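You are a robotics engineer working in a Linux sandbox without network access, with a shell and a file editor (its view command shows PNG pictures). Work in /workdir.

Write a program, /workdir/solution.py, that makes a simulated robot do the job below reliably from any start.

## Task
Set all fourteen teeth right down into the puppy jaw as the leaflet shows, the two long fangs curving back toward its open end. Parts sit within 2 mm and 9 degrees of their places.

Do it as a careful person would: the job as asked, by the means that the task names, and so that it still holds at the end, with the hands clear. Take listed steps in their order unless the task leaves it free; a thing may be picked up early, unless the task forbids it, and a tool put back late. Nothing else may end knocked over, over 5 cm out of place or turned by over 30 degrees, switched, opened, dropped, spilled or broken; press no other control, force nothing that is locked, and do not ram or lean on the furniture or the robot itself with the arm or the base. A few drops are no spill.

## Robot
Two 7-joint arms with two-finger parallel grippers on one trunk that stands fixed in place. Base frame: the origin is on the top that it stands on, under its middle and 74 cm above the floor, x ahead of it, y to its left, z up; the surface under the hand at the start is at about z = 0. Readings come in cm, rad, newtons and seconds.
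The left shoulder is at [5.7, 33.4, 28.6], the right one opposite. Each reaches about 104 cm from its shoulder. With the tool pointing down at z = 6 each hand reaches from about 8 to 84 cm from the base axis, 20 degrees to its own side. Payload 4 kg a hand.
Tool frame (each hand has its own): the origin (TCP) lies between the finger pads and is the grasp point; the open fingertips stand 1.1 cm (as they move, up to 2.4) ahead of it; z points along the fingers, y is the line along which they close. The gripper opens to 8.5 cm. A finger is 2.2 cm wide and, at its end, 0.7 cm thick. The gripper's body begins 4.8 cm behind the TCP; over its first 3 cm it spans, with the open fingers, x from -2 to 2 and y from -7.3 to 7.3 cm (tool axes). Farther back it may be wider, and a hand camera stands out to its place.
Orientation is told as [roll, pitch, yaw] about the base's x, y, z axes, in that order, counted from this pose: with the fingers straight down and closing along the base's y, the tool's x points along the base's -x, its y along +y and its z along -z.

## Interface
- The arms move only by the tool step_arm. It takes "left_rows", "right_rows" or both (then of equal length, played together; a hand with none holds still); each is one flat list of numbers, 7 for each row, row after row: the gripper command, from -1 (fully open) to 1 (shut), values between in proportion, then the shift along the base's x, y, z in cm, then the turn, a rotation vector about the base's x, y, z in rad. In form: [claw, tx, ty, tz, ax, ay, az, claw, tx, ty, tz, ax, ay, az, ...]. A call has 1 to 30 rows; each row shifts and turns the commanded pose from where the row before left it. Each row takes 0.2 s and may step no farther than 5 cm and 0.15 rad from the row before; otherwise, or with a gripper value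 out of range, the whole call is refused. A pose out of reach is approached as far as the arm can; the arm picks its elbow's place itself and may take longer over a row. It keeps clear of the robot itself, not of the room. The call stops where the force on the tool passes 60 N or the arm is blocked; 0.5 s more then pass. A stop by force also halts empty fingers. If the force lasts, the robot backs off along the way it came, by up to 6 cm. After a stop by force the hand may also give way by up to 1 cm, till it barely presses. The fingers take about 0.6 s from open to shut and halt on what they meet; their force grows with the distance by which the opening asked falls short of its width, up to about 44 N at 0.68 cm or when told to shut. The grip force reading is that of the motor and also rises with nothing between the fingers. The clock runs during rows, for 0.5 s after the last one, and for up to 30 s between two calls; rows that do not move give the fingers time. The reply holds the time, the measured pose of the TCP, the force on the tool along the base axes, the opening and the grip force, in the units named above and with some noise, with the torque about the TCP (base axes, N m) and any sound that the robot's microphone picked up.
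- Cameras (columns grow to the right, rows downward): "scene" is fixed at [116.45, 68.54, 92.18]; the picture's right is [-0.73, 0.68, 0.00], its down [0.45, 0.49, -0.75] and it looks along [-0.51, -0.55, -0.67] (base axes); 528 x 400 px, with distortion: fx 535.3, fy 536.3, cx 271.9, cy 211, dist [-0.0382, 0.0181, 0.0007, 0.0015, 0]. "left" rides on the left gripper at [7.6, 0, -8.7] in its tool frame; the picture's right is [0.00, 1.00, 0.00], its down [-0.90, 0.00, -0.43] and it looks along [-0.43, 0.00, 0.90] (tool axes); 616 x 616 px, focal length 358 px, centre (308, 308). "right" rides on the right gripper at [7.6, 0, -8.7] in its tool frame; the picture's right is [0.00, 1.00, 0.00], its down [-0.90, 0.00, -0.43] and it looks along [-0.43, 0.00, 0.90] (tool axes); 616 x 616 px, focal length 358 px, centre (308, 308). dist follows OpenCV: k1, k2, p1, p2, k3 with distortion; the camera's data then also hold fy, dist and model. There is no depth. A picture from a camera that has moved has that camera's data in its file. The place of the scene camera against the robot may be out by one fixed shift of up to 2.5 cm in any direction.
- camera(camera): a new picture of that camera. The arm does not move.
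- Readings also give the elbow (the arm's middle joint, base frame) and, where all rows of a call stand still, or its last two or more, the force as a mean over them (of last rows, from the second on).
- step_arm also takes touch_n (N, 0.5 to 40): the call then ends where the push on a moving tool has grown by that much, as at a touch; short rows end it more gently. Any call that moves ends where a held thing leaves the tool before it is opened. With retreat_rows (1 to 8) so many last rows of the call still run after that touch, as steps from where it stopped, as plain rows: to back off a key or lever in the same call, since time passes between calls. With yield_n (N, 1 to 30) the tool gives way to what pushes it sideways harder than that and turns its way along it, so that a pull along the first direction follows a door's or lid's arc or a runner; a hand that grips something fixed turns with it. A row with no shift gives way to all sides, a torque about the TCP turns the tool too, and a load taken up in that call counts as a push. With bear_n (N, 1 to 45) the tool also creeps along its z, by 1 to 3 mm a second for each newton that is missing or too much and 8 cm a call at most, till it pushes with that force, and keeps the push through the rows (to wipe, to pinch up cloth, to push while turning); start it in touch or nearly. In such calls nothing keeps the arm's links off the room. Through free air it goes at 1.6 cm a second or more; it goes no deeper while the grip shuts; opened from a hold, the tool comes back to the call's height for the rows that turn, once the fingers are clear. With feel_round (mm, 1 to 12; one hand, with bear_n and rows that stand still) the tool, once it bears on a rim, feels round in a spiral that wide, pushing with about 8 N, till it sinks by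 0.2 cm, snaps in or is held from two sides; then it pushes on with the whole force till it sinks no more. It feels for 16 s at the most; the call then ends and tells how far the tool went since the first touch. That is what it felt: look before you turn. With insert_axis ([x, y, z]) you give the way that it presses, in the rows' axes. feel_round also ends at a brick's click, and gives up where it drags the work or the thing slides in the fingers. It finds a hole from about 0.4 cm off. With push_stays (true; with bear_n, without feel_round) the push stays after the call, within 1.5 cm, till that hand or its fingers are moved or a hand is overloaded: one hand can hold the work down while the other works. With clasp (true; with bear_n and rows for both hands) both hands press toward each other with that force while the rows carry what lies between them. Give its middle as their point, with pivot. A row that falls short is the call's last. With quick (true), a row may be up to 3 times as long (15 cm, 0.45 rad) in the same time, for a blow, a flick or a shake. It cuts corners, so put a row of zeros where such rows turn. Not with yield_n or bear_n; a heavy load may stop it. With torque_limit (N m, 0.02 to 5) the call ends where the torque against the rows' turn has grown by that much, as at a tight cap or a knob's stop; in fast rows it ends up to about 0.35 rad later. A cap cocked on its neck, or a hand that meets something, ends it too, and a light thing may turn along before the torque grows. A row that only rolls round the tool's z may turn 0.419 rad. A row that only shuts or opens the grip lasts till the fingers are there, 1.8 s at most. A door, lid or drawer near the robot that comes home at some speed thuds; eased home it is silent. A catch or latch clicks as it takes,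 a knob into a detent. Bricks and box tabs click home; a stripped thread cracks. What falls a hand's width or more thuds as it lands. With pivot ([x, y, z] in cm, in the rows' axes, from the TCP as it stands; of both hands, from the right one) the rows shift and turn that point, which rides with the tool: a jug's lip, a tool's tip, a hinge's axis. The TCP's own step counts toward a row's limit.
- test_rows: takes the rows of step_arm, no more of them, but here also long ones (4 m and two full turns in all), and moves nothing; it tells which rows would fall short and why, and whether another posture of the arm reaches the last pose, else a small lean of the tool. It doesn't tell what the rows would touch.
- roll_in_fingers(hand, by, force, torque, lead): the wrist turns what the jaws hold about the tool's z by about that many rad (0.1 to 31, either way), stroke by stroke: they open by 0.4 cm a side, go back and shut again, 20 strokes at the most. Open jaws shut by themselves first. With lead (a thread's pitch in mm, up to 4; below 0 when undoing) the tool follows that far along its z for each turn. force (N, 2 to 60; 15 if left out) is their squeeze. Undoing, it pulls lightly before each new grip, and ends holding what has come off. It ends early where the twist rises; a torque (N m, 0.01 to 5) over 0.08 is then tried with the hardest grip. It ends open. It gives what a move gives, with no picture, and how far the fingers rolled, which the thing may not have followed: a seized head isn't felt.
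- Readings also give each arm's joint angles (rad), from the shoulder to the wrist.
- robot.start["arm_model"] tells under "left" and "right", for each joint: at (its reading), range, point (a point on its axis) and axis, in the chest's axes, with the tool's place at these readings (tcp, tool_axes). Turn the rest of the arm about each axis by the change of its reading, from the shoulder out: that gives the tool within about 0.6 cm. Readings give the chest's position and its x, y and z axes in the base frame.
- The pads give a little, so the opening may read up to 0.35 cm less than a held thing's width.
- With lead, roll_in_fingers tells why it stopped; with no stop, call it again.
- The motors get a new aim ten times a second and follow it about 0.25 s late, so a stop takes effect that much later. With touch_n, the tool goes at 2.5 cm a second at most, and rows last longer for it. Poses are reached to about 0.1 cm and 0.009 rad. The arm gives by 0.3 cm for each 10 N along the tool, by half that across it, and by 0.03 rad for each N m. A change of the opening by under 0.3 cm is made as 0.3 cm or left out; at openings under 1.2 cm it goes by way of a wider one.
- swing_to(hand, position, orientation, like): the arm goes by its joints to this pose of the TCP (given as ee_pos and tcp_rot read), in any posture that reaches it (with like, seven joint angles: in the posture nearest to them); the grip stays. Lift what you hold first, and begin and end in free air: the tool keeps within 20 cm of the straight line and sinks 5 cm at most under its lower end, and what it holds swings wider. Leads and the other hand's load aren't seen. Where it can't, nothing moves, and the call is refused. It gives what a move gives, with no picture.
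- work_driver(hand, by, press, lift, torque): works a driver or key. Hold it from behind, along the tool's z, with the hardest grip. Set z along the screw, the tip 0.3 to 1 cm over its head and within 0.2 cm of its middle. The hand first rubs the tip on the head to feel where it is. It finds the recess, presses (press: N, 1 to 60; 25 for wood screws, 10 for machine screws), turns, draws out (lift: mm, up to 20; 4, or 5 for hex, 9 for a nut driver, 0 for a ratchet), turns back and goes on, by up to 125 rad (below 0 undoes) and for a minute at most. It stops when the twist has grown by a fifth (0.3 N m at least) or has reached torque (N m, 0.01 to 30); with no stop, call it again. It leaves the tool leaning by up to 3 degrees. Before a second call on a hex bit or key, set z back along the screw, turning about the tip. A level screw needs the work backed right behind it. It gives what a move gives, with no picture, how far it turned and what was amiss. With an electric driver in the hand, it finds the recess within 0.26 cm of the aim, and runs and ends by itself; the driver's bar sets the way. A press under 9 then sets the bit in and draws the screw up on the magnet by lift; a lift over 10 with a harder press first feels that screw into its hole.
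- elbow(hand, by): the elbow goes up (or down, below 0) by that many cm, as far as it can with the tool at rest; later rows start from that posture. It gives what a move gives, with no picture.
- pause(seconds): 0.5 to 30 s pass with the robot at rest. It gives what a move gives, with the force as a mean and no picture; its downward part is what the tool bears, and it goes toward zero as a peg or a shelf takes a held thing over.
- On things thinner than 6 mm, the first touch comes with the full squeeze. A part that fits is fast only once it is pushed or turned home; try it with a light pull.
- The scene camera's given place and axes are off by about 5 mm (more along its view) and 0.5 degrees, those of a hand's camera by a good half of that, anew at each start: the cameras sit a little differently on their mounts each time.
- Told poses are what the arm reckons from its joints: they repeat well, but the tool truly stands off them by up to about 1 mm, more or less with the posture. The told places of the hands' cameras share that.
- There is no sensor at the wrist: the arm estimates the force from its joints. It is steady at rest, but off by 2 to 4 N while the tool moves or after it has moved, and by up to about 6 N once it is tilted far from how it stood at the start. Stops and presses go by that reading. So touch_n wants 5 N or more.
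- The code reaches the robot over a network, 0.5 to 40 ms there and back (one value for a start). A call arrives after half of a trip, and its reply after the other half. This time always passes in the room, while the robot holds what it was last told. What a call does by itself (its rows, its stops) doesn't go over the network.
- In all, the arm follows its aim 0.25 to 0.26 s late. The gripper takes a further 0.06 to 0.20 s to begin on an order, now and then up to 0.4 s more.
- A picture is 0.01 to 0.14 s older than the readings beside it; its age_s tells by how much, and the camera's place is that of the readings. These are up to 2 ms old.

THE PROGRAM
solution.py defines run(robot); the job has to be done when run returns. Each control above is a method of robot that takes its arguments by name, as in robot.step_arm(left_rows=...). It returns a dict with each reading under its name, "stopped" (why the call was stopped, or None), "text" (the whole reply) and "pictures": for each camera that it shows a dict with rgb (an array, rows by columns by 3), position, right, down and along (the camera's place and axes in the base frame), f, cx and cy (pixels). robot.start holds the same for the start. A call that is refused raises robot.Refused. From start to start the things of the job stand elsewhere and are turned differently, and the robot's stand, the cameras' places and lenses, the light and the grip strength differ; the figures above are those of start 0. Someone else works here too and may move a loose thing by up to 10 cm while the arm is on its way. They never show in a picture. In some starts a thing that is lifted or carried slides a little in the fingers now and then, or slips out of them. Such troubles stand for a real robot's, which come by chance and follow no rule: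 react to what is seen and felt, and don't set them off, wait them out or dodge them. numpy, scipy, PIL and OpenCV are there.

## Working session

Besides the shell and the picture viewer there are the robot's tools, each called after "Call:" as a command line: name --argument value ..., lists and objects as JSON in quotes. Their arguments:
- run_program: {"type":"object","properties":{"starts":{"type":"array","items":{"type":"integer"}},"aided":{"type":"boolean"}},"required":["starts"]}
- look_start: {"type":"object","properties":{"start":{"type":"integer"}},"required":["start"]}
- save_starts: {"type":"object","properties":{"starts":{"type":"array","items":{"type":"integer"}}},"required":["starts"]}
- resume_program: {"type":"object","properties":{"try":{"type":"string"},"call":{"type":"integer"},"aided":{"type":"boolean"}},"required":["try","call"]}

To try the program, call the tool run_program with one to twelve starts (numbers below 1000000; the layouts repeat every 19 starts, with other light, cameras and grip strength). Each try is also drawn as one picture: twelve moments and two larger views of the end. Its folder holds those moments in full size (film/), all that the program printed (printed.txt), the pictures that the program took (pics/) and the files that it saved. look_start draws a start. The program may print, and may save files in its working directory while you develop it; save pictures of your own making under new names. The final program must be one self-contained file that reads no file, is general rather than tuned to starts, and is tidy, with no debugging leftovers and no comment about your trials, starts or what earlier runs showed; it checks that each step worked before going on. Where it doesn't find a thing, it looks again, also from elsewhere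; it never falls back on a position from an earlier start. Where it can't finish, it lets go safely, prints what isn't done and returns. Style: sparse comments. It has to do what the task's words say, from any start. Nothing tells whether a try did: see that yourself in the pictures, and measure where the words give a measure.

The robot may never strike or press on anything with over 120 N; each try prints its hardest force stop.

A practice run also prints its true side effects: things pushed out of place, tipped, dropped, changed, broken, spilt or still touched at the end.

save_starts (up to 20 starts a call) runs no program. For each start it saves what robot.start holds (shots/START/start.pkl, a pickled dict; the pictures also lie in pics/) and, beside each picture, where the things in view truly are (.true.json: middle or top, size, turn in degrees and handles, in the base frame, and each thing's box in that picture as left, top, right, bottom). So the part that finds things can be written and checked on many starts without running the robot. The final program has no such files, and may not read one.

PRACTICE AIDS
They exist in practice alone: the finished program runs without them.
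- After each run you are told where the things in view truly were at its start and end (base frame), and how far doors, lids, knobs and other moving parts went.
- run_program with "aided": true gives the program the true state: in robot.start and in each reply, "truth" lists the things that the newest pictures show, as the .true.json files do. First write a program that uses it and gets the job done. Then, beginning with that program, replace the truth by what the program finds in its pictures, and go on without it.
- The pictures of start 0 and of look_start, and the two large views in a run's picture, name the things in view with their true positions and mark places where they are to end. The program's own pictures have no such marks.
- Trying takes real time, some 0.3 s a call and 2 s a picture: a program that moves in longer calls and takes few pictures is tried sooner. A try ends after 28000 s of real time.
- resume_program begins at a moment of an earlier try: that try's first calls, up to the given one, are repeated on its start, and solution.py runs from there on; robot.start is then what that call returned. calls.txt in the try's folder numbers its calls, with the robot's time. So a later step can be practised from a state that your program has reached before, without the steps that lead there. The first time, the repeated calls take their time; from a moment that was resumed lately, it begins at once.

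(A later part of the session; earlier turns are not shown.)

Call:
run_program --starts '[48211,73955,120457,264803,391177,455062,538899,617340,702618,815523,904471,987654]'

```text
start 48211: the program ran to its end; ended at 571 s after 374 calls; force stops 0; side effects: none; picture: runs/025_start48211/film.png
truly, at the start (base frame, cm): puppy jaw middle [48.0, 3.9, 2.2], turned 93.0 degrees; incisor tooth middle [45.1, -26.8, 2.6], turned 95.0 degrees; incisor tooth middle [36.6, -15.4, 2.6], turned 95.0 degrees; incisor tooth middle [52.1, -20.2, 2.6], turned 95.0 degrees; canine tooth middle [36.9, -21.4, 4.1], turned 95.0 degrees; small cheek tooth middle [52.6, -26.1, 2.6], turned 95.0 degrees; medium cheek tooth middle [44.1, -14.8, 2.8], turned 95.0 degrees; large cheek tooth middle [44.6, -20.8, 2.9], turned 95.0 degrees; incisor tooth middle [57.9, 26.0, 2.6], turned 94.0 degrees; incisor tooth middle [50.0, 31.4, 2.6], turned 94.0 degrees; incisor tooth middle [42.1, 36.8, 2.6], turned 94.0 degrees; canine tooth middle [56.8, 38.0, 4.1], turned 94.0 degrees; small cheek tooth middle [43.0, 24.9, 2.6], turned 94.0 degrees; medium cheek tooth middle [57.5, 32.0, 2.8], turned 94.0 degrees; large cheek tooth middle [49.5, 37.4, 2.9], turned 94.0 degrees; puppy jaw parts tray middle [50.0, 31.4, 0.8], turned 94.0 degrees
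truly, at the end (base frame, cm): puppy jaw middle [48.0, 3.9, 2.2], turned 93.0 degrees; incisor tooth middle [56.9, 8.3, 4.7], turned 93.0 degrees; incisor tooth middle [57.3, 0.5, 4.7], turned 94.0 degrees; incisor tooth middle [57.8, 2.1, 4.7], turned 94.0 degrees; canine tooth middle [54.8, -1.3, 5.8], turned 93.0 degrees; small cheek tooth middle [50.3, -1.5, 4.7], turned 93.0 degrees; medium cheek tooth middle [46.4, -2.3, 4.9], turned 93.0 degrees; large cheek tooth middle [41.5, -3.3, 5.0], turned 93.0 degrees; incisor tooth middle [58.0, 3.7, 4.7], turned 94.0 degrees; incisor tooth middle [57.9, 5.3, 4.7], turned 93.0 degrees; incisor tooth middle [57.5, 6.8, 4.7], turned 94.0 degrees; canine tooth middle [54.1, 9.9, 5.8], turned 93.0 degrees; small cheek tooth middle [49.7, 9.5, 4.7], turned 93.0 degrees; medium cheek tooth middle [45.7, 9.8, 4.9], turned 94.0 degrees; large cheek tooth middle [40.7, 10.3, 5.0], turned 93.0 degrees; teal t-shirt middle [46.6, -54.6, 4.6], its own corners (two of the hem, then the upper outer ends) [[50.9, -44.8, 0.2], [49.0, -48.0, 0.1], [42.6, -45.0, 3.0], [44.1, -45.0, 0.4]], the middle of its top edge [44.5, -60.5, 7.9], 13% lying open

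start 73955: the program ran to its end; ended at 548 s after 369 calls; force stops 0; side effects: none; picture: runs/025_start73955/film.png
truly, at the start (base frame, cm): puppy jaw middle [50.9, 7.5, 2.2], turned 99.0 degrees; incisor tooth middle [50.3, -25.7, 2.6], turned 92.0 degrees; incisor tooth middle [42.3, -14.1, 2.6], turned 92.0 degrees; incisor tooth middle [57.6, -19.4, 2.6], turned 92.0 degrees; canine tooth middle [42.4, -20.1, 4.1], turned 92.0 degrees; small cheek tooth middle [57.8, -25.4, 2.6], turned 92.0 degrees; medium cheek tooth middle [49.8, -13.7, 2.8], turned 92.0 degrees; large cheek tooth middle [50.1, -19.7, 2.9], turned 92.0 degrees; incisor tooth middle [53.2, 29.3, 2.6], turned 95.0 degrees; incisor tooth middle [45.2, 34.6, 2.6], turned 95.0 degrees; incisor tooth middle [37.2, 39.9, 2.6], turned 95.0 degrees; canine tooth middle [52.0, 41.2, 4.1], turned 95.0 degrees; small cheek tooth middle [38.3, 28.0, 2.6], turned 95.0 degrees; medium cheek tooth middle [52.7, 35.3, 2.8], turned 95.0 degrees; large cheek tooth middle [44.7, 40.6, 2.9], turned 95.0 degrees; puppy jaw parts tray middle [45.2, 34.6, 0.8], turned 95.0 degrees
truly, at the end (base frame, cm): puppy jaw middle [50.9, 7.5, 2.2], turned 99.0 degrees; incisor tooth middle [59.3, 12.7, 4.7], turned 99.0 degrees; incisor tooth middle [60.5, 5.0, 4.7], turned 98.0 degrees; incisor tooth middle [60.7, 6.7, 4.7], turned 99.0 degrees; canine tooth middle [58.1, 2.9, 5.8], turned 98.0 degrees; small cheek tooth middle [53.7, 2.4, 4.7], turned 99.0 degrees; medium cheek tooth middle [49.8, 1.2, 4.9], turned 99.0 degrees; large cheek tooth middle [45.1, -0.3, 5.0], turned 100.0 degrees; incisor tooth middle [60.8, 8.3, 4.7], turned 99.0 degrees; incisor tooth middle [60.5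, 9.8, 4.7], turned 99.0 degrees; incisor tooth middle [60.1, 11.3, 4.7], turned 99.0 degrees; canine tooth middle [56.4, 14.0, 5.8], turned 99.0 degrees; small cheek tooth middle [52.0, 13.3, 4.7], turned 99.0 degrees; medium cheek tooth middle [48.0, 13.2, 4.9], turned 99.0 degrees; large cheek tooth middle [43.0, 13.1, 5.0], turned 99.0 degrees; teal t-shirt middle [46.6, -54.6, 4.6], its own corners (two of the hem, then the upper outer ends) [[50.9, -44.8, 0.2], [49.0, -48.0, 0.1], [42.6, -45.0, 3.0], [44.1, -45.0, 0.4]], the middle of its top edge [44.5, -60.5, 7.9], 13% lying open

start 120457: the program ran to its end; ended at 548 s after 372 calls; force stops 0; side effects: none; picture: runs/025_start120457/film.png
truly, at the start (base frame, cm): puppy jaw middle [46.0, -3.7, 2.2], turned 100.0 degrees; incisor tooth middle [47.9, -33.7, 2.6], turned 89.0 degrees; incisor tooth middle [40.7, -21.6, 2.6], turned 89.0 degrees; incisor tooth middle [55.6, -27.9, 2.6], turned 89.0 degrees; canine tooth middle [40.4, -27.6, 4.1], turned 89.0 degrees; small cheek tooth middle [55.4, -33.9, 2.6], turned 89.0 degrees; medium cheek tooth middle [48.2, -21.7, 2.8], turned 89.0 degrees; large cheek tooth middle [48.1, -27.7, 2.9], turned 89.0 degrees; incisor tooth middle [55.7, 14.0, 2.6], turned 89.0 degrees; incisor tooth middle [48.3, 20.1, 2.6], turned 89.0 degrees; incisor tooth middle [40.8, 26.2, 2.6], turned 89.0 degrees; canine tooth middle [55.7, 26.0, 4.1], turned 89.0 degrees; small cheek tooth middle [40.7, 14.2, 2.6], turned 89.0 degrees; medium cheek tooth middle [55.8, 20.0, 2.8], turned 89.0 degrees; large cheek tooth middle [48.3, 26.1, 2.9], turned 89.0 degrees; puppy jaw parts tray middle [48.1, -27.7, 0.8], turned 89.0 degrees
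truly, at the end (base frame, cm): puppy jaw middle [46.0, -3.7, 2.2], turned 100.0 degrees; incisor tooth middle [55.9, -2.7, 4.7], turned 99.0 degrees; incisor tooth middle [55.7, -5.9, 4.7], turned 100.0 degrees; incisor tooth middle [56.0, -4.4, 4.7], turned 100.0 degrees; canine tooth middle [53.3, -8.1, 5.8], turned 99.0 degrees; small cheek tooth middle [49.0, -8.7, 4.7], turned 100.0 degrees; medium cheek tooth middle [45.1, -10.0, 4.9], turned 100.0 degrees; large cheek tooth middle [40.4, -11.5, 5.0], turned 100.0 degrees; incisor tooth middle [55.7, -1.3, 4.7], turned 99.0 degrees; incisor tooth middle [55.2, 0.2, 4.7], turned 100.0 degrees; incisor tooth middle [54.4, 1.7, 4.7], turned 100.0 degrees; canine tooth middle [51.4, 2.9, 5.8], turned 100.0 degrees; small cheek tooth middle [47.1, 2.1, 4.7], turned 99.0 degrees; medium cheek tooth middle [43.0, 2.0, 4.9], turned 100.0 degrees; large cheek tooth middle [38.1, 1.8, 5.0], turned 100.0 degrees; teal t-shirt middle [46.6, -64.6, 4.6], its own corners (two of the hem, then the upper outer ends) [[50.9, -54.8, 0.2], [49.0, -58.0, 0.1], [42.6, -55.0, 3.0], [44.1, -55.0, 0.4]], the middle of its top edge [44.5, -70.5, 7.9], 13% lying open

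start 264803: the program ran to its end; ended at 539 s after 371 calls; force stops 0; side effects: none; picture: runs/025_start264803/film.png
truly, at the start (base frame, cm): puppy jaw middle [48.8, 6.3, 2.2], turned 85.0 degrees; incisor tooth middle [46.1, -24.8, 2.6], turned 92.0 degrees; incisor tooth middle [38.1, -13.1, 2.6], turned 92.0 degrees; incisor tooth middle [53.3, -18.5, 2.6], turned 92.0 degrees; canine tooth middle [38.2, -19.1, 4.1], turned 92.0 degrees; small cheek tooth middle [53.6, -24.5, 2.6], turned 92.0 degrees; medium cheek tooth middle [45.6, -12.8, 2.8], turned 92.0 degrees; large cheek tooth middle [45.8, -18.8, 2.9], turned 92.0 degrees; incisor tooth middle [56.7, 25.3, 2.6], turned 93.0 degrees; incisor tooth middle [48.8, 30.8, 2.6], turned 93.0 degrees; incisor tooth middle [41.0, 36.4, 2.6], turned 93.0 degrees; canine tooth middle [55.8, 37.3, 4.1], turned 93.0 degrees; small cheek tooth middle [41.7, 24.4, 2.6], turned 93.0 degrees; medium cheek tooth middle [56.3, 31.3, 2.8], turned 93.0 degrees; large cheek tooth middle [48.4, 36.8, 2.9], turned 93.0 degrees; puppy jaw parts tray middle [48.8, 30.8, 0.8], turned 93.0 degrees
truly, at the end (base frame, cm): puppy jaw middle [48.8, 6.3, 2.2], turned 85.0 degrees; incisor tooth middle [58.3, 9.4, 4.7], turned 85.0 degrees; incisor tooth middle [57.6, 1.6, 4.7], turned 85.0 degrees; incisor tooth middle [58.2, 3.1, 4.7], turned 85.0 degrees; canine tooth middle [54.8, 0.1, 5.8], turned 85.0 degrees; small cheek tooth middle [50.3, 0.6, 4.7], turned 85.0 degrees; medium cheek tooth middle [46.3, 0.4, 4.9], turned 86.0 degrees; large cheek tooth middle [41.4, 0.1, 5.0], turned 85.0 degrees; incisor tooth middle [58.6, 4.6, 4.7], turned 85.0 degrees; incisor tooth middle [58.7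, 6.1, 4.7], turned 85.0 degrees; incisor tooth middle [58.7, 7.7, 4.7], turned 85.0 degrees; canine tooth middle [55.7, 11.3, 5.8], turned 85.0 degrees; small cheek tooth middle [51.3, 11.5, 4.7], turned 85.0 degrees; medium cheek tooth middle [47.4, 12.5, 4.9], turned 85.0 degrees; large cheek tooth middle [42.5, 13.7, 5.0], turned 85.0 degrees; teal t-shirt middle [46.6, -54.6, 4.6], its own corners (two of the hem, then the upper outer ends) [[50.9, -44.8, 0.2], [49.0, -48.0, 0.1], [42.6, -45.0, 3.0], [44.1, -45.0, 0.4]], the middle of its top edge [44.5, -60.5, 7.9], 13% lying open

start 391177: the program ran to its end; ended at 476 s after 351 calls; force stops 0; side effects: none; picture: runs/025_start391177/film.png
truly, at the start (base frame, cm): puppy jaw middle [60.7, 27.1, 2.2], turned 46.0 degrees; incisor tooth middle [37.8, 5.1, 2.6], turned 35.0 degrees; incisor tooth middle [43.2, 18.1, 2.6], turned 35.0 degrees; incisor tooth middle [47.0, 2.4, 2.6], turned 35.0 degrees; canine tooth middle [38.2, 14.8, 4.1], turned 35.0 degrees; small cheek tooth middle [42.1, -1.1, 2.6], turned 35.0 degrees; medium cheek tooth middle [47.5, 12.0, 2.8], turned 35.0 degrees; large cheek tooth middle [42.7, 8.5, 2.9], turned 35.0 degrees; incisor tooth middle [77.7, 32.8, 2.6], turned 42.0 degrees; incisor tooth middle [77.1, 42.4, 2.6], turned 42.0 degrees; incisor tooth middle [76.6, 52.0, 2.6], turned 42.0 degrees; canine tooth middle [86.5, 41.0, 4.1], turned 42.0 degrees; small cheek tooth middle [67.7, 44.0, 2.6], turned 42.0 degrees; medium cheek tooth middle [82.2, 36.8, 2.8], turned 42.0 degrees; large cheek tooth middle [81.6, 46.4, 2.9], turned 42.0 degrees; puppy jaw leaflet middle [38.6, 49.5, 13.3], turned 40.0 degrees
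truly, at the end (base frame, cm): puppy jaw middle [60.7, 27.1, 2.2], turned 46.0 degrees; incisor tooth middle [67.3, 19.7, 4.7], turned 46.0 degrees; incisor tooth middle [64.5, 18.0, 4.7], turned 46.0 degrees; incisor tooth middle [66.0, 18.7, 4.7], turned 46.0 degrees; canine tooth middle [61.4, 18.6, 5.8], turned 46.0 degrees; small cheek tooth middle [58.3, 21.8, 4.7], turned 46.0 degrees; medium cheek tooth middle [55.0, 24.2, 4.9], turned 45.0 degrees; large cheek tooth middle [51.1, 27.0, 5.0], turned 45.0 degrees; incisor tooth middle [68.3, 20.8, 4.7], turned 46.0 degrees; incisor tooth middle [69.3, 22.1, 4.7], turned 46.0 degrees; incisor tooth middle [70.0, 23.6, 4.7], turned -134.0 degrees; canine tooth middle [69.2, 26.7, 5.8], turned 46.0 degrees; small cheek tooth middle [66.0, 29.7, 4.7], turned 46.0 degrees; medium cheek tooth middle [63.5, 32.9, 4.9], turned 46.0 degrees; large cheek tooth middle [60.5, 36.8, 5.0], turned 46.0 degrees; puppy jaw leaflet middle [38.6, 49.5, 13.3], turned 40.0 degrees

start 455062: the program ran to its end; ended at 559 s after 374 calls; force stops 0; side effects: none; picture: runs/025_start455062/film.png
truly, at the start (base frame, cm): puppy jaw middle [50.6, 7.6, 2.2], turned 90.0 degrees; incisor tooth middle [45.9, -23.8, 2.6], turned 91.0 degrees; incisor tooth middle [38.2, -11.9, 2.6], turned 91.0 degrees; incisor tooth middle [53.3, -17.6, 2.6], turned 91.0 degrees; canine tooth middle [38.2, -17.9, 4.1], turned 91.0 degrees; small cheek tooth middle [53.4, -23.6, 2.6], turned 91.0 degrees; medium cheek tooth middle [45.7, -11.8, 2.8], turned 91.0 degrees; large cheek tooth middle [45.8, -17.8, 2.9], turned 91.0 degrees; incisor tooth middle [55.6, 27.4, 2.6], turned 86.0 degrees; incisor tooth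 middle [48.6, 33.9, 2.6], turned 86.0 degrees; incisor tooth middle [41.5, 40.5, 2.6], turned 86.0 degrees; canine tooth middle [56.3, 39.4, 4.1], turned 86.0 degrees; small cheek tooth middle [40.7, 28.5, 2.6], turned 86.0 degrees; medium cheek tooth middle [56.0, 33.4, 2.8], turned 86.0 degrees; large cheek tooth middle [49.0, 39.9, 2.9], turned 86.0 degrees; puppy jaw parts tray middle [45.8, -17.8, 0.8], turned 91.0 degrees
truly, at the end (base frame, cm): puppy jaw middle [50.6, 7.6, 2.2], turned 90.0 degrees; incisor tooth middle [59.7, 3.7, 4.7], turned 90.0 degrees; incisor tooth middle [60.2, 9.9, 4.7], turned 90.0 degrees; incisor tooth middle [60.2, 5.2, 4.7], turned 89.0 degrees; canine tooth middle [57.0, 2.0, 5.8], turned 90.0 degrees; small cheek tooth middle [52.6, 2.1, 4.7], turned 91.0 degrees; medium cheek tooth middle [48.6, 1.5, 4.9], turned 90.0 degrees; large cheek tooth middle [43.6, 0.8, 5.0], turned 90.0 degrees; incisor tooth middle [59.7, 11.5, 4.7], turned 90.0 degrees; incisor tooth middle [60.5, 8.4, 4.7], turned 90.0 degrees; incisor tooth middle [60.5, 6.8, 4.7], turned 90.0 degrees; canine tooth middle [57.0, 13.2, 5.8], turned 90.0 degrees; small cheek tooth middle [52.6, 13.1, 4.7], turned 90.0 degrees; medium cheek tooth middle [48.6, 13.7, 4.9], turned 90.0 degrees; large cheek tooth middle [43.6, 14.4, 5.0], turned 90.0 degrees; teal t-shirt middle [46.6, -54.6, 4.6], its own corners (two of the hem, then the upper outer ends) [[50.9, -44.8, 0.2], [49.0, -48.0, 0.1], [42.6, -45.0, 3.0], [44.1, -45.0, 0.4]], the middle of its top edge [44.5, -60.5, 7.9], 13% lying open

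start 538899: the program ran to its end; ended at 711 s after 464 calls; force stops 0; side effects: none; picture: runs/025_start538899/film.png
truly, at the start (base frame, cm): puppy jaw middle [43.2, 3.3, 2.2], turned 90.0 degrees; incisor tooth middle [46.4, -25.6, 2.6], turned 85.0 degrees; incisor tooth middle [39.9, -13.1, 2.6], turned 85.0 degrees; incisor tooth middle [54.3, -20.3, 2.6], turned 85.0 degrees; canine tooth middle [39.2, -19.0, 4.1], turned 85.0 degrees; small cheek tooth middle [53.8, -26.3, 2.6], turned 85.0 degrees; medium cheek tooth middle [47.4, -13.7, 2.8], turned 85.0 degrees; large cheek tooth middle [46.9, -19.7, 2.9], turned 85.0 degrees; incisor tooth middle [53.8, 29.7, 2.6], turned 93.0 degrees; incisor tooth middle [46.0, 35.3, 2.6], turned 93.0 degrees; incisor tooth middle [38.2, 40.9, 2.6], turned 93.0 degrees; canine tooth middle [53.0, 41.6, 4.1], turned 93.0 degrees; small cheek tooth middle [38.8, 28.9, 2.6], turned 93.0 degrees; medium cheek tooth middle [53.5, 35.6, 2.8], turned 93.0 degrees; large cheek tooth middle [45.7, 41.2, 2.9], turned 93.0 degrees; puppy jaw parts tray middle [46.9, -19.7, 0.8], turned 85.0 degrees
truly, at the end (base frame, cm): puppy jaw middle [43.2, 3.3, 2.2], turned 90.0 degrees; incisor tooth middle [53.1, 2.5, 4.7], turned 90.0 degrees; incisor tooth middle [52.4, -0.5, 4.7], turned 91.0 degrees; incisor tooth middle [52.9, 1.0, 4.7], turned 89.0 degrees; canine tooth middle [49.7, -2.3, 5.8], turned 90.0 degrees; small cheek tooth middle [45.2, -2.2, 4.7], turned 90.0 degrees; medium cheek tooth middle [41.3, -2.8, 4.9], turned 90.0 degrees; large cheek tooth middle [36.3, -3.6, 5.0], turned 91.0 degrees; incisor tooth middle [53.1, 4.1, 4.7], turned 90.0 degrees; incisor tooth middle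 [52.8, 5.7, 4.7], turned 90.0 degrees; incisor tooth middle [52.3, 7.2, 4.7], turned 90.0 degrees; canine tooth middle [49.6, 8.9, 5.8], turned 90.0 degrees; small cheek tooth middle [45.2, 8.8, 4.7], turned 90.0 degrees; medium cheek tooth middle [41.2, 9.3, 4.9], turned 91.0 degrees; large cheek tooth middle [36.3, 10.1, 5.0], turned -90.0 degrees; teal t-shirt middle [46.6, -54.6, 4.6], its own corners (two of the hem, then the upper outer ends) [[50.9, -44.8, 0.2], [49.0, -48.0, 0.1], [42.6, -45.0, 3.0], [44.1, -45.0, 0.4]], the middle of its top edge [44.5, -60.5, 7.9], 13% lying open

start 617340: the program ran to its end; ended at 544 s after 370 calls; force stops 0; side effects: none; picture: runs/025_start617340/film.png
truly, at the start (base frame, cm): puppy jaw middle [53.9, 6.2, 2.2], turned -84.0 degrees; incisor tooth middle [48.8, -23.7, 2.6], turned 95.0 degrees; incisor tooth middle [40.2, -12.5, 2.6], turned 95.0 degrees; incisor tooth middle [55.7, -17.0, 2.6], turned 95.0 degrees; canine tooth middle [40.6, -18.5, 4.1], turned 95.0 degrees; small cheek tooth middle [56.3, -23.0, 2.6], turned 95.0 degrees; medium cheek tooth middle [47.7, -11.8, 2.8], turned 95.0 degrees; large cheek tooth middle [48.3, -17.7, 2.9], turned 95.0 degrees; incisor tooth middle [57.4, 30.4, 2.6], turned 109.0 degrees; incisor tooth middle [48.4, 33.7, 2.6], turned 109.0 degrees; incisor tooth middle [39.3, 37.0, 2.6], turned 109.0 degrees; canine tooth middle [53.4, 41.7, 4.1], turned 109.0 degrees; small cheek tooth middle [43.2, 25.6, 2.6], turned 109.0 degrees; medium cheek tooth middle [55.5, 36.1, 2.8], turned 109.0 degrees; large cheek tooth middle [46.4, 39.4, 2.9], turned 109.0 degrees; puppy jaw parts tray middle [48.3, -17.7, 0.8], turned 95.0 degrees
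truly, at the end (base frame, cm): puppy jaw middle [53.9, 6.2, 2.2], turned -84.0 degrees; incisor tooth middle [44.2, 4.5, 4.7], turned 95.0 degrees; incisor tooth middle [45.2, 1.5, 4.7], turned 96.0 degrees; incisor tooth middle [44.5, 2.9, 4.7], turned 96.0 degrees; canine tooth middle [48.1, 0.0, 5.8], turned -85.0 degrees; small cheek tooth middle [52.5, 0.6, 4.7], turned 96.0 degrees; medium cheek tooth middle [56.5, 0.3, 4.9], turned 96.0 degrees; large cheek tooth middle [61.5, 0.1, 5.0], turned 96.0 degrees; incisor tooth middle [44.0, 6.0, 4.7], turned 95.0 degrees; incisor tooth middle [44.1, 7.6, 4.7], turned 96.0 degrees; incisor tooth middle [44.5, 9.2, 4.7], turned 95.0 degrees; canine tooth middle [47.0, 11.2, 5.8], turned -84.0 degrees; small cheek tooth middle [51.4, 11.5, 4.7], turned 95.0 degrees; medium cheek tooth middle [55.4, 12.5, 4.9], turned 96.0 degrees; large cheek tooth middle [60.2, 13.6, 5.0], turned 96.0 degrees; teal t-shirt middle [46.6, -54.6, 4.6], its own corners (two of the hem, then the upper outer ends) [[50.9, -44.8, 0.2], [49.0, -48.0, 0.1], [42.6, -45.0, 3.0], [44.1, -45.0, 0.4]], the middle of its top edge [44.5, -60.5, 7.9], 13% lying open

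start 702618: the program ran to its end; ended at 555 s after 371 calls; force stops 0; side effects: none; picture: runs/025_start702618/film.png
truly, at the start (base frame, cm): puppy jaw middle [45.3, -3.9, 2.2], turned 73.0 degrees; incisor tooth middle [48.4, -37.1, 2.6], turned 85.0 degrees; incisor tooth middle [42.0, -24.4, 2.6], turned 85.0 degrees; incisor tooth middle [56.4, -31.8, 2.6], turned 85.0 degrees; canine tooth middle [41.3, -30.4, 4.1], turned 85.0 degrees; small cheek tooth middle [55.8, -37.7, 2.6], turned 85.0 degrees; medium cheek tooth middle [49.4, -25.1, 2.8], turned 85.0 degrees; large cheek tooth middle [48.9, -31.1, 2.9], turned 85.0 degrees; incisor tooth middle [57.8, 18.4, 2.6], turned 95.0 degrees; incisor tooth middle [49.9, 23.8, 2.6], turned 95.0 degrees; incisor tooth middle [41.9, 29.2, 2.6], turned 95.0 degrees; canine tooth middle [56.7, 30.4, 4.1], turned 95.0 degrees; small cheek tooth middle [42.9, 17.2, 2.6], turned 95.0 degrees; medium cheek tooth middle [57.3, 24.4, 2.8], turned 95.0 degrees; large cheek tooth middle [49.4, 29.8, 2.9], turned 95.0 degrees; puppy jaw leaflet middle [18.6, -3.6, 13.3], turned 88.0 degrees
truly, at the end (base frame, cm): puppy jaw middle [45.3, -3.9, 2.2], turned 73.0 degrees; incisor tooth middle [54.5, -7.6, 4.7], turned 73.0 degrees; incisor tooth middle [52.9, -10.3, 4.7], turned 73.0 degrees; incisor tooth middle [53.9, -9.0, 4.7], turned 73.0 degrees; canine tooth middle [49.8, -11.2, 5.8], turned 73.0 degrees; small cheek tooth middle [45.6, -9.8, 4.7], turned 73.0 degrees; medium cheek tooth middle [41.6, -9.2, 4.9], turned 72.0 degrees; large cheek tooth middle [36.7, -8.4, 5.0], turned 73.0 degrees; incisor tooth middle [55.0, -6.1, 4.7], turned 73.0 degrees; incisor tooth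 middle [55.3, -4.6, 4.7], turned 73.0 degrees; incisor tooth middle [55.2, -3.0, 4.7], turned 73.0 degrees; canine tooth middle [53.1, -0.5, 5.8], turned 73.0 degrees; small cheek tooth middle [48.8, 0.7, 4.7], turned 73.0 degrees; medium cheek tooth middle [45.2, 2.5, 4.9], turned 73.0 degrees; large cheek tooth middle [40.8, 4.5, 5.0], turned 73.0 degrees; teal t-shirt middle [46.6, -64.6, 4.6], its own corners (two of the hem, then the upper outer ends) [[50.9, -54.8, 0.2], [49.0, -58.0, 0.1], [42.6, -55.0, 3.0], [44.1, -55.0, 0.4]], the middle of its top edge [44.5, -70.5, 7.9], 13% lying open

start 815523: the program ran to its end; ended at 722 s after 488 calls; force stops 0; side effects: none; picture: runs/025_start815523/film.png
truly, at the start (base frame, cm): puppy jaw middle [60.7, 27.1, 2.2], turned 46.0 degrees; incisor tooth middle [37.8, 5.1, 2.6], turned 35.0 degrees; incisor tooth middle [43.2, 18.1, 2.6], turned 35.0 degrees; incisor tooth middle [47.0, 2.4, 2.6], turned 35.0 degrees; canine tooth middle [38.2, 14.8, 4.1], turned 35.0 degrees; small cheek tooth middle [42.1, -1.1, 2.6], turned 35.0 degrees; medium cheek tooth middle [47.5, 12.0, 2.8], turned 35.0 degrees; large cheek tooth middle [42.7, 8.5, 2.9], turned 35.0 degrees; incisor tooth middle [77.7, 32.8, 2.6], turned 42.0 degrees; incisor tooth middle [77.1, 42.4, 2.6], turned 42.0 degrees; incisor tooth middle [76.6, 52.0, 2.6], turned 42.0 degrees; canine tooth middle [86.5, 41.0, 4.1], turned 42.0 degrees; small cheek tooth middle [67.7, 44.0, 2.6], turned 42.0 degrees; medium cheek tooth middle [82.2, 36.8, 2.8], turned 42.0 degrees; large cheek tooth middle [81.6, 46.4, 2.9], turned 42.0 degrees; puppy jaw parts tray middle [42.7, 8.5, 0.8], turned 35.0 degrees
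truly, at the end (base frame, cm): puppy jaw middle [60.7, 27.1, 2.2], turned 46.0 degrees; incisor tooth middle [67.2, 19.7, 4.7], turned 46.0 degrees; incisor tooth middle [64.6, 18.0, 4.7], turned 46.0 degrees; incisor tooth middle [66.1, 18.7, 4.7], turned 46.0 degrees; canine tooth middle [61.4, 18.6, 5.8], turned 46.0 degrees; small cheek tooth middle [58.4, 21.8, 4.7], turned 46.0 degrees; medium cheek tooth middle [55.0, 24.2, 4.9], turned 46.0 degrees; large cheek tooth middle [51.0, 27.1, 5.0], turned 46.0 degrees; incisor tooth middle [68.4, 20.8, 4.7], turned 46.0 degrees; incisor tooth middle [69.3, 22.1, 4.7], turned 45.0 degrees; incisor tooth middle [70.0, 23.6, 4.7], turned -134.0 degrees; canine tooth middle [69.2, 26.7, 5.8], turned 45.0 degrees; small cheek tooth middle [66.0, 29.7, 4.7], turned 46.0 degrees; medium cheek tooth middle [63.5, 32.9, 4.9], turned 46.0 degrees; large cheek tooth middle [60.5, 36.8, 5.0], turned 45.0 degrees; puppy jaw leaflet middle [38.6, 49.5, 13.3], turned 40.0 degrees

start 904471: the program ran to its end; ended at 580 s after 381 calls; force stops 0; side effects: none; picture: runs/025_start904471/film.png
truly, at the start (base frame, cm): puppy jaw middle [46.9, 6.5, 2.2], turned 100.0 degrees; incisor tooth middle [49.6, -25.7, 2.6], turned 97.0 degrees; incisor tooth middle [40.8, -14.6, 2.6], turned 97.0 degrees; incisor tooth middle [56.4, -18.8, 2.6], turned 97.0 degrees; canine tooth middle [41.3, -20.6, 4.1], turned 97.0 degrees; small cheek tooth middle [57.1, -24.8, 2.6], turned 97.0 degrees; medium cheek tooth middle [48.3, -13.7, 2.8], turned 97.0 degrees; large cheek tooth middle [48.9, -19.7, 2.9], turned 97.0 degrees; incisor tooth middle [51.1, 25.6, 2.6], turned 81.0 degrees; incisor tooth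 middle [44.7, 32.7, 2.6], turned 81.0 degrees; incisor tooth middle [38.3, 39.9, 2.6], turned 81.0 degrees; canine tooth middle [52.9, 37.4, 4.1], turned 81.0 degrees; small cheek tooth middle [36.3, 28.0, 2.6], turned 81.0 degrees; medium cheek tooth middle [52.1, 31.5, 2.8], turned 81.0 degrees; large cheek tooth middle [45.7, 38.6, 2.9], turned 81.0 degrees; puppy jaw parts tray middle [48.9, -19.7, 0.8], turned 97.0 degrees
truly, at the end (base frame, cm): puppy jaw middle [46.9, 6.5, 2.2], turned 100.0 degrees; incisor tooth middle [55.1, 12.0, 4.7], turned 100.0 degrees; incisor tooth middle [56.6, 4.3, 4.7], turned 100.0 degrees; incisor tooth middle [56.8, 5.9, 4.7], turned 100.0 degrees; canine tooth middle [54.2, 2.2, 5.8], turned 100.0 degrees; small cheek tooth middle [49.9, 1.5, 4.7], turned 100.0 degrees; medium cheek tooth middle [46.0, 0.2, 4.9], turned 100.0 degrees; large cheek tooth middle [41.4, -1.4, 5.0], turned 101.0 degrees; incisor tooth middle [56.8, 7.5, 4.7], turned 101.0 degrees; incisor tooth middle [56.5, 9.1, 4.7], turned 100.0 degrees; incisor tooth middle [56.0, 10.5, 4.7], turned 100.0 degrees; canine tooth middle [52.2, 13.2, 5.8], turned 100.0 degrees; small cheek tooth middle [47.9, 12.2, 4.7], turned 100.0 degrees; medium cheek tooth middle [43.9, 12.1, 4.9], turned 100.0 degrees; large cheek tooth middle [38.9, 11.9, 5.0], turned 100.0 degrees; teal t-shirt middle [46.6, -54.6, 4.6], its own corners (two of the hem, then the upper outer ends) [[50.9, -44.8, 0.2], [49.0, -48.0, 0.1], [42.6, -45.0, 3.0], [44.1, -45.0, 0.4]], the middle of its top edge [44.5, -60.5, 7.9], 13% lying open

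start 987654: the program ran to its end; ended at 568 s after 373 calls; force stops 0; side effects: none; picture: runs/025_start987654/film.png
truly, at the start (base frame, cm): puppy jaw middle [47.9, -4.3, 2.2], turned 92.0 degrees; incisor tooth middle [44.6, -34.9, 2.6], turned 84.0 degrees; incisor tooth middle [38.4, -22.2, 2.6], turned 84.0 degrees; incisor tooth middle [52.7, -29.8, 2.6], turned 84.0 degrees; canine tooth middle [37.6, -28.1, 4.1], turned 84.0 degrees; small cheek tooth middle [52.0, -35.7, 2.6], turned 84.0 degrees; medium cheek tooth middle [45.9, -23.0, 2.8], turned 84.0 degrees; large cheek tooth middle [45.2, -29.0, 2.9], turned 84.0 degrees; incisor tooth middle [54.9, 14.2, 2.6], turned 77.0 degrees; incisor tooth middle [48.9, 21.6, 2.6], turned 77.0 degrees; incisor tooth middle [42.9, 29.1, 2.6], turned 77.0 degrees; canine tooth middle [57.4, 25.9, 4.1], turned 77.0 degrees; small cheek tooth middle [40.3, 17.4, 2.6], turned 77.0 degrees; medium cheek tooth middle [56.2, 20.0, 2.8], turned 77.0 degrees; large cheek tooth middle [50.2, 27.5, 2.9], turned 77.0 degrees; puppy jaw parts tray middle [45.2, -29.0, 0.8], turned 84.0 degrees
truly, at the end (base frame, cm): puppy jaw middle [47.9, -4.3, 2.2], turned 92.0 degrees; incisor tooth middle [57.7, -6.3, 4.7], turned 92.0 degrees; incisor tooth middle [57.8, -3.1, 4.7], turned 92.0 degrees; incisor tooth middle [57.8, -4.7, 4.7], turned 92.0 degrees; canine tooth middle [54.6, -9.7, 5.8], turned 92.0 degrees; small cheek tooth middle [50.2, -9.7, 4.7], turned 92.0 degrees; medium cheek tooth middle [46.2, -10.5, 4.9], turned 93.0 degrees; large cheek tooth middle [41.4, -11.4, 5.0], turned 92.0 degrees; incisor tooth middle [56.9, -0.1, 4.7], turned 93.0 degrees; incisor tooth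 middle [57.5, -1.6, 4.7], turned 92.0 degrees; incisor tooth middle [57.2, -7.9, 4.7], turned 93.0 degrees; canine tooth middle [54.1, 1.6, 5.8], turned 92.0 degrees; small cheek tooth middle [49.7, 1.2, 4.7], turned 92.0 degrees; medium cheek tooth middle [45.7, 1.7, 4.9], turned 92.0 degrees; large cheek tooth middle [40.8, 2.2, 5.0], turned 92.0 degrees; teal t-shirt middle [46.6, -64.6, 4.6], its own corners (two of the hem, then the upper outer ends) [[50.9, -54.8, 0.2], [49.0, -58.0, 0.1], [42.6, -55.0, 3.0], [44.1, -55.0, 0.4]], the middle of its top edge [44.5, -70.5, 7.9], 13% lying open
```

```bash
cd /workdir && md5sum solution.py dev/final_1.py && wc -l solution.py && ls runs | tail -20 && ls runs/025_start538899 runs/025_start815523 && cat runs/025_start538899/printed.txt | head -50 && echo ---- && cat runs/025_start815523/printed.txt | head -50
```

```text
6a36e6f93570608298535e2ea4e3b1ea  solution.py
6a36e6f93570608298535e2ea4e3b1ea  dev/final_1.py
1820 solution.py
024_start1011
024_start1012
024_start1013
024_start1014
024_start1015
024_start1016
024_start1017
024_start1018
025_start120457
025_start264803
025_start391177
025_start455062
025_start48211
025_start538899
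025_start617340
025_start702618
025_start73955
025_start815523
025_start904471
025_start987654
runs/025_start538899:
calls.txt
film
film.png
pics
printed.txt
solution.py

runs/025_start815523:
calls.txt
film
film.png
pics
printed.txt
solution.py
----
```

View /workdir/runs/025_start538899/film.png

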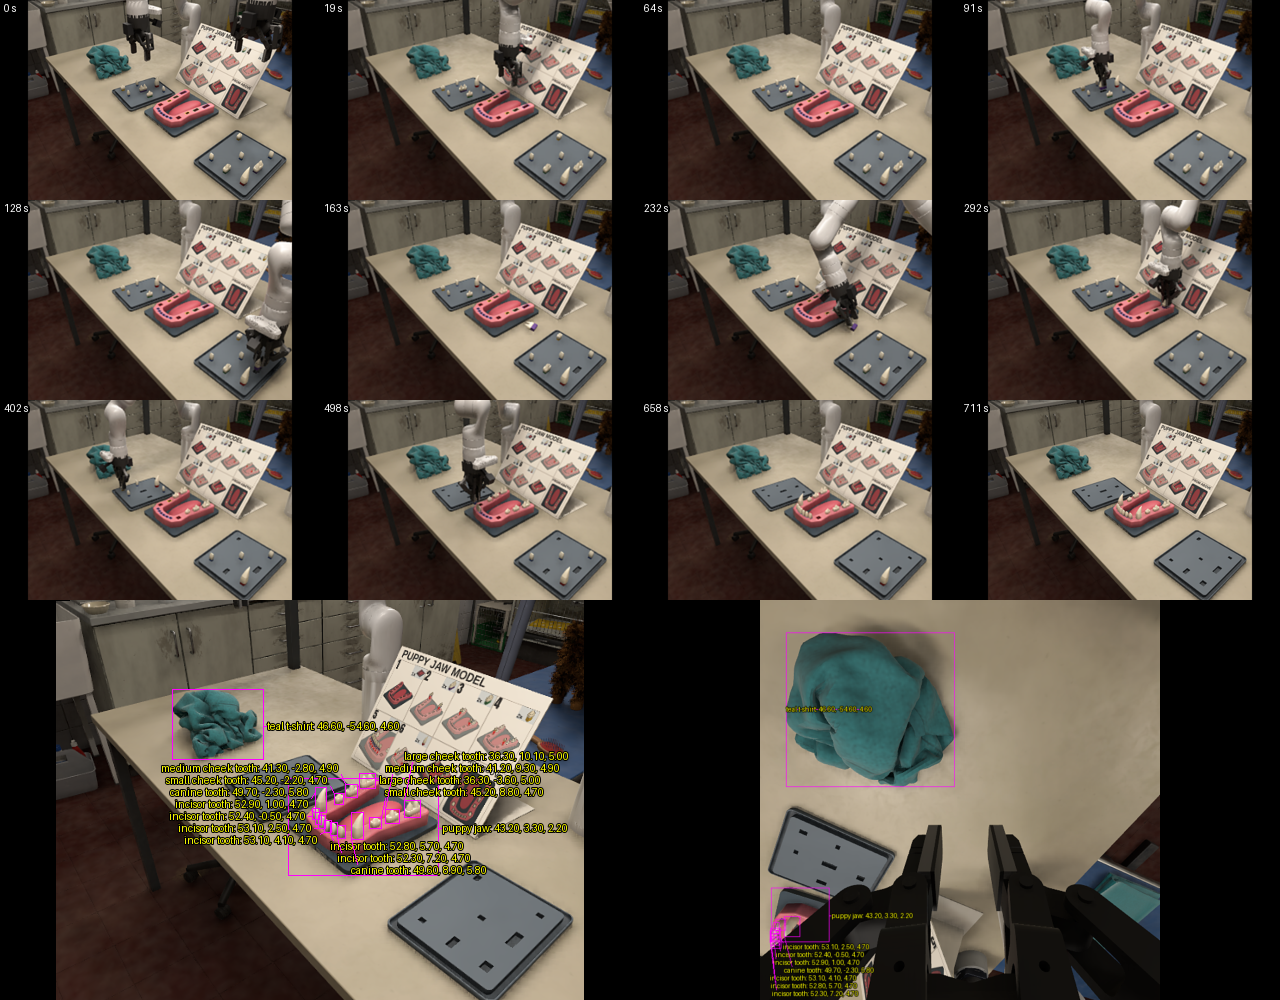

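View /workdir/runs/025_start815523/film.png

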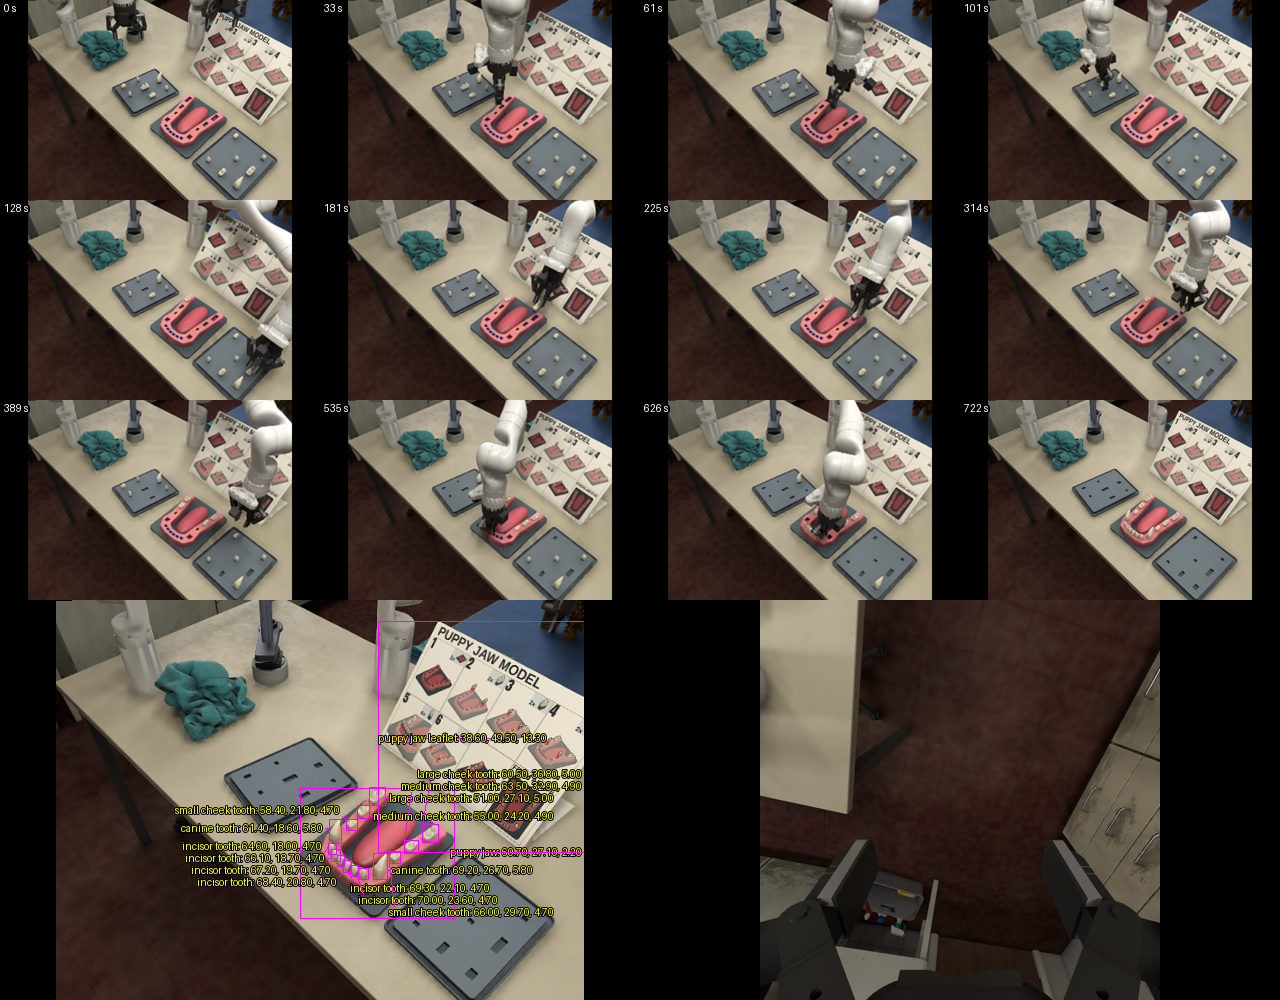

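```bash
cd /workdir && for r in runs/024_* runs/025_* runs/023_*; do echo "$r $(wc -l < $r/calls.txt) $(wc -c < $r/printed.txt) $(tail -1 $r/calls.txt | cut -c1-80)"; done; head -30 runs/025_start538899/calls.txt | cut -c1-200; ls runs/025_start538899/pics | head; ls runs/025_start538899/pics | wc -l
```

```text
runs/024_start1010 374 0 374 559.7 s step_arm
runs/024_start1011 372 0 372 552.4 s step_arm
runs/024_start1012 375 0 375 556.3 s step_arm
runs/024_start1013 406 0 406 567.6 s step_arm
runs/024_start1014 370 0 370 557.9 s step_arm
runs/024_start1015 378 0 378 563.1 s step_arm
runs/024_start1016 373 0 373 564.6 s step_arm
runs/024_start1017 383 0 383 586.8 s step_arm
runs/024_start1018 370 0 370 545.4 s step_arm
runs/025_start120457 372 0 372 547.5 s step_arm
runs/025_start264803 371 0 371 538.9 s step_arm
runs/025_start391177 351 0 351 476.4 s step_arm
runs/025_start455062 374 0 374 558.9 s step_arm
runs/025_start48211 374 0 374 571.4 s step_arm
runs/025_start538899 464 0 464 711.1 s step_arm
runs/025_start617340 370 0 370 544.4 s step_arm
runs/025_start702618 371 0 371 555.3 s step_arm
runs/025_start73955 369 0 369 547.5 s step_arm
runs/025_start815523 488 0 488 721.8 s step_arm
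runs/025_start904471 381 0 381 580.3 s step_arm
runs/025_start987654 373 0 373 568.0 s step_arm
runs/023_start1000 369 0 369 552.2 s step_arm
runs/023_start1001 375 0 375 580.0 s step_arm
runs/023_start1002 376 0 376 564.1 s step_arm
runs/023_start1003 375 0 375 565.6 s step_arm
runs/023_start1004 371 0 371 553.1 s step_arm
runs/023_start1005 389 0 389 568.4 s step_arm
runs/023_start1006 370 0 370 532.6 s step_arm
runs/023_start1007 367 0 367 523.7 s step_arm
runs/023_start1008 375 0 375 567.3 s step_arm
runs/023_start1009 370 0 370 533.9 s step_arm
1 1.6 s step_arm
2 3.1 s step_arm
3 7.4 s step_arm
4 12.9 s step_arm
5 12.9 s camera
6 13.1 s test_rows
7 19.4 s step_arm
8 19.4 s camera
9 19.4 s test_rows
10 22.2 s step_arm
11 22.2 s camera
12 22.2 s test_rows
13 25.1 s step_arm
14 26.8 s elbow
15 26.8 s camera
16 26.9 s test_rows
17 29.6 s step_arm
18 29.6 s camera
19 37.1 s step_arm
20 37.2 s test_rows
21 42.5 s step_arm
22 42.5 s camera
23 42.6 s test_rows
24 45.4 s step_arm
25 45.5 s camera
26 45.5 s test_rows
27 48.4 s step_arm
28 48.4 s camera
29 48.5 s test_rows
30 51.2 s step_arm
000_left.json
000_left.png
000_right.json
000_right.png
000_scene.json
000_scene.png
007_scene.json
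007_scene.png
011_left.json
011_left.png
168
```

```bash
cd /workdir && r=runs/025_start815523; awk '$2>120 && $2<340' $r/calls.txt | tr '\n' ';' | cut -c1-5000; echo; ls $r/pics/*.png | xargs -n1 basename | tr '\n' ' '; ls $r/film; cat $r/pics/011_left.json 2>/dev/null | head -30
```

```text
64 120.9 s step_arm;65 121.0 s camera;66 123.7 s step_arm;67 124.4 s step_arm;68 125.2 s step_arm;69 127.1 s step_arm;70 128.3 s step_arm;71 129.4 s step_arm;72 132.2 s step_arm;73 132.3 s camera;74 133.6 s step_arm;75 135.9 s step_arm;76 136.7 s step_arm;77 137.4 s step_arm;78 139.6 s step_arm;79 141.3 s step_arm;80 142.5 s step_arm;81 144.2 s step_arm;82 144.2 s camera;83 145.7 s step_arm;84 148.1 s step_arm;85 148.8 s step_arm;86 149.6 s step_arm;87 151.6 s step_arm;88 153.4 s step_arm;89 154.5 s step_arm;90 156.3 s step_arm;91 156.3 s camera;92 157.6 s step_arm;93 160.0 s step_arm;94 160.7 s step_arm;95 161.5 s step_arm;96 163.4 s step_arm;97 165.1 s step_arm;98 166.3 s step_arm;99 168.0 s step_arm;100 168.1 s camera;101 169.3 s step_arm;102 171.7 s step_arm;103 172.5 s step_arm;104 173.2 s step_arm;105 175.4 s step_arm;106 177.1 s step_arm;107 178.3 s step_arm;108 180.0 s step_arm;109 180.1 s camera;110 181.4 s step_arm;111 183.7 s step_arm;112 184.4 s step_arm;113 185.2 s step_arm;114 187.4 s step_arm;115 189.2 s step_arm;116 190.3 s step_arm;117 192.1 s step_arm;118 192.1 s camera;119 193.4 s step_arm;120 195.9 s step_arm;121 196.6 s step_arm;122 197.4 s step_arm;123 199.4 s step_arm;124 201.1 s step_arm;125 202.3 s step_arm;126 204.2 s step_arm;127 204.2 s camera;128 205.5 s step_arm;129 207.8 s step_arm;130 208.5 s step_arm;131 209.4 s step_arm;132 211.7 s step_arm;133 213.4 s step_arm;134 214.6 s step_arm;135 216.3 s step_arm;136 216.3 s camera;137 217.7 s step_arm;138 219.9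 s step_arm;139 220.7 s step_arm;140 221.4 s step_arm;141 223.6 s step_arm;142 225.3 s step_arm;143 226.5 s step_arm;144 228.0 s step_arm;145 228.1 s test_rows;146 230.1 s step_arm;147 230.1 s camera;148 233.6 s step_arm;149 234.3 s step_arm;150 235.1 s step_arm;151 237.6 s step_arm;152 238.9 s step_arm;153 240.3 s step_arm;154 240.3 s test_rows;155 246.5 s step_arm;156 246.5 s camera;157 246.6 s test_rows;158 250.7 s step_arm;159 250.8 s camera;160 250.8 s test_rows;161 255.0 s step_arm;162 255.0 s camera;163 263.1 s step_arm;164 263.1 s camera;165 263.4 s test_rows;166 267.9 s step_arm;167 267.9 s camera;168 268.3 s test_rows;169 270.8 s step_arm;170 270.9 s camera;171 270.9 s test_rows;172 274.3 s step_arm;173 274.3 s camera;174 275.2 s test_rows;175 278.7 s step_arm;176 278.7 s camera;177 278.8 s test_rows;178 282.1 s step_arm;179 282.2 s camera;180 283.2 s test_rows;181 288.3 s step_arm;182 288.4 s camera;183 288.4 s test_rows;184 292.6 s step_arm;185 292.6 s camera;186 292.7 s test_rows;187 296.8 s step_arm;188 296.9 s camera;189 299.7 s test_rows;190 302.7 s step_arm;191 302.7 s camera;192 305.2 s step_arm;193 305.9 s step_arm;194 306.7 s step_arm;195 308.6 s step_arm;196 310.0 s step_arm;197 311.1 s step_arm;198 313.9 s step_arm;199 313.9 s camera;200 315.2 s step_arm;201 317.5 s step_arm;202 318.3 s step_arm;203 319.0 s step_arm;204 321.6 s step_arm;205 323.2 s step_arm;206 325.0 s step_arm;207 326.3 s step_arm;208 327.7 s step_arm;209 328.8 s step_arm;210 328.9 s camera;211 329.1 s test_rows;212 331.4 s step_arm;213 331.5 s camera;214 334.4 s step_arm;215 335.1 s step_arm;216 335.9 s step_arm;217 337.6 s step_arm;218 339.0 s step_arm;

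000_left.png 000_right.png 000_scene.png 007_scene.png 012_left.png 019_left.png 027_left.png 034_left.png 041_left.png 046_left.png 049_left.png 053_left.png 056_left.png 066_left.png 079_left.png 083_left.png 092_left.png 103_left.png 113_left.png 123_left.png 133_left.png 144_left.png 154_left.png 164_left.png 176_left.png 186_left.png 190_left.png 193_left.png 195_scene.png 198_left.png 201_left.png 204_left.png 208_left.png 211_left.png 214_left.png 217_left.png 221_left.png 224_left.png 233_left.png 244_left.png 248_left.png 256_left.png 268_left.png 271_left.png 280_left.png 291_left.png 295_left.png 303_left.png 315_left.png 318_left.png 326_left.png 338_left.png 341_left.png 350_left.png 361_left.png 365_left.png 373_left.png 385_left.png 388_left.png 396_left.png 408_left.png 411_left.png 419_left.png 431_left.png 434_left.png 442_left.png 454_left.png 457_left.png 465_left.png 477_left.png 480_left.png 488_left.png 500_left.png 503_left.png 511_left.png 523_left.png 526_left.png 529_left.png 532_left.png 535_left.png 00_0s.png
01_33s.png
02_61s.png
03_101s.png
04_128s.png
05_181s.png
06_225s.png
07_314s.png
08_389s.png
09_535s.png
10_626s.png
11_722s.png
```

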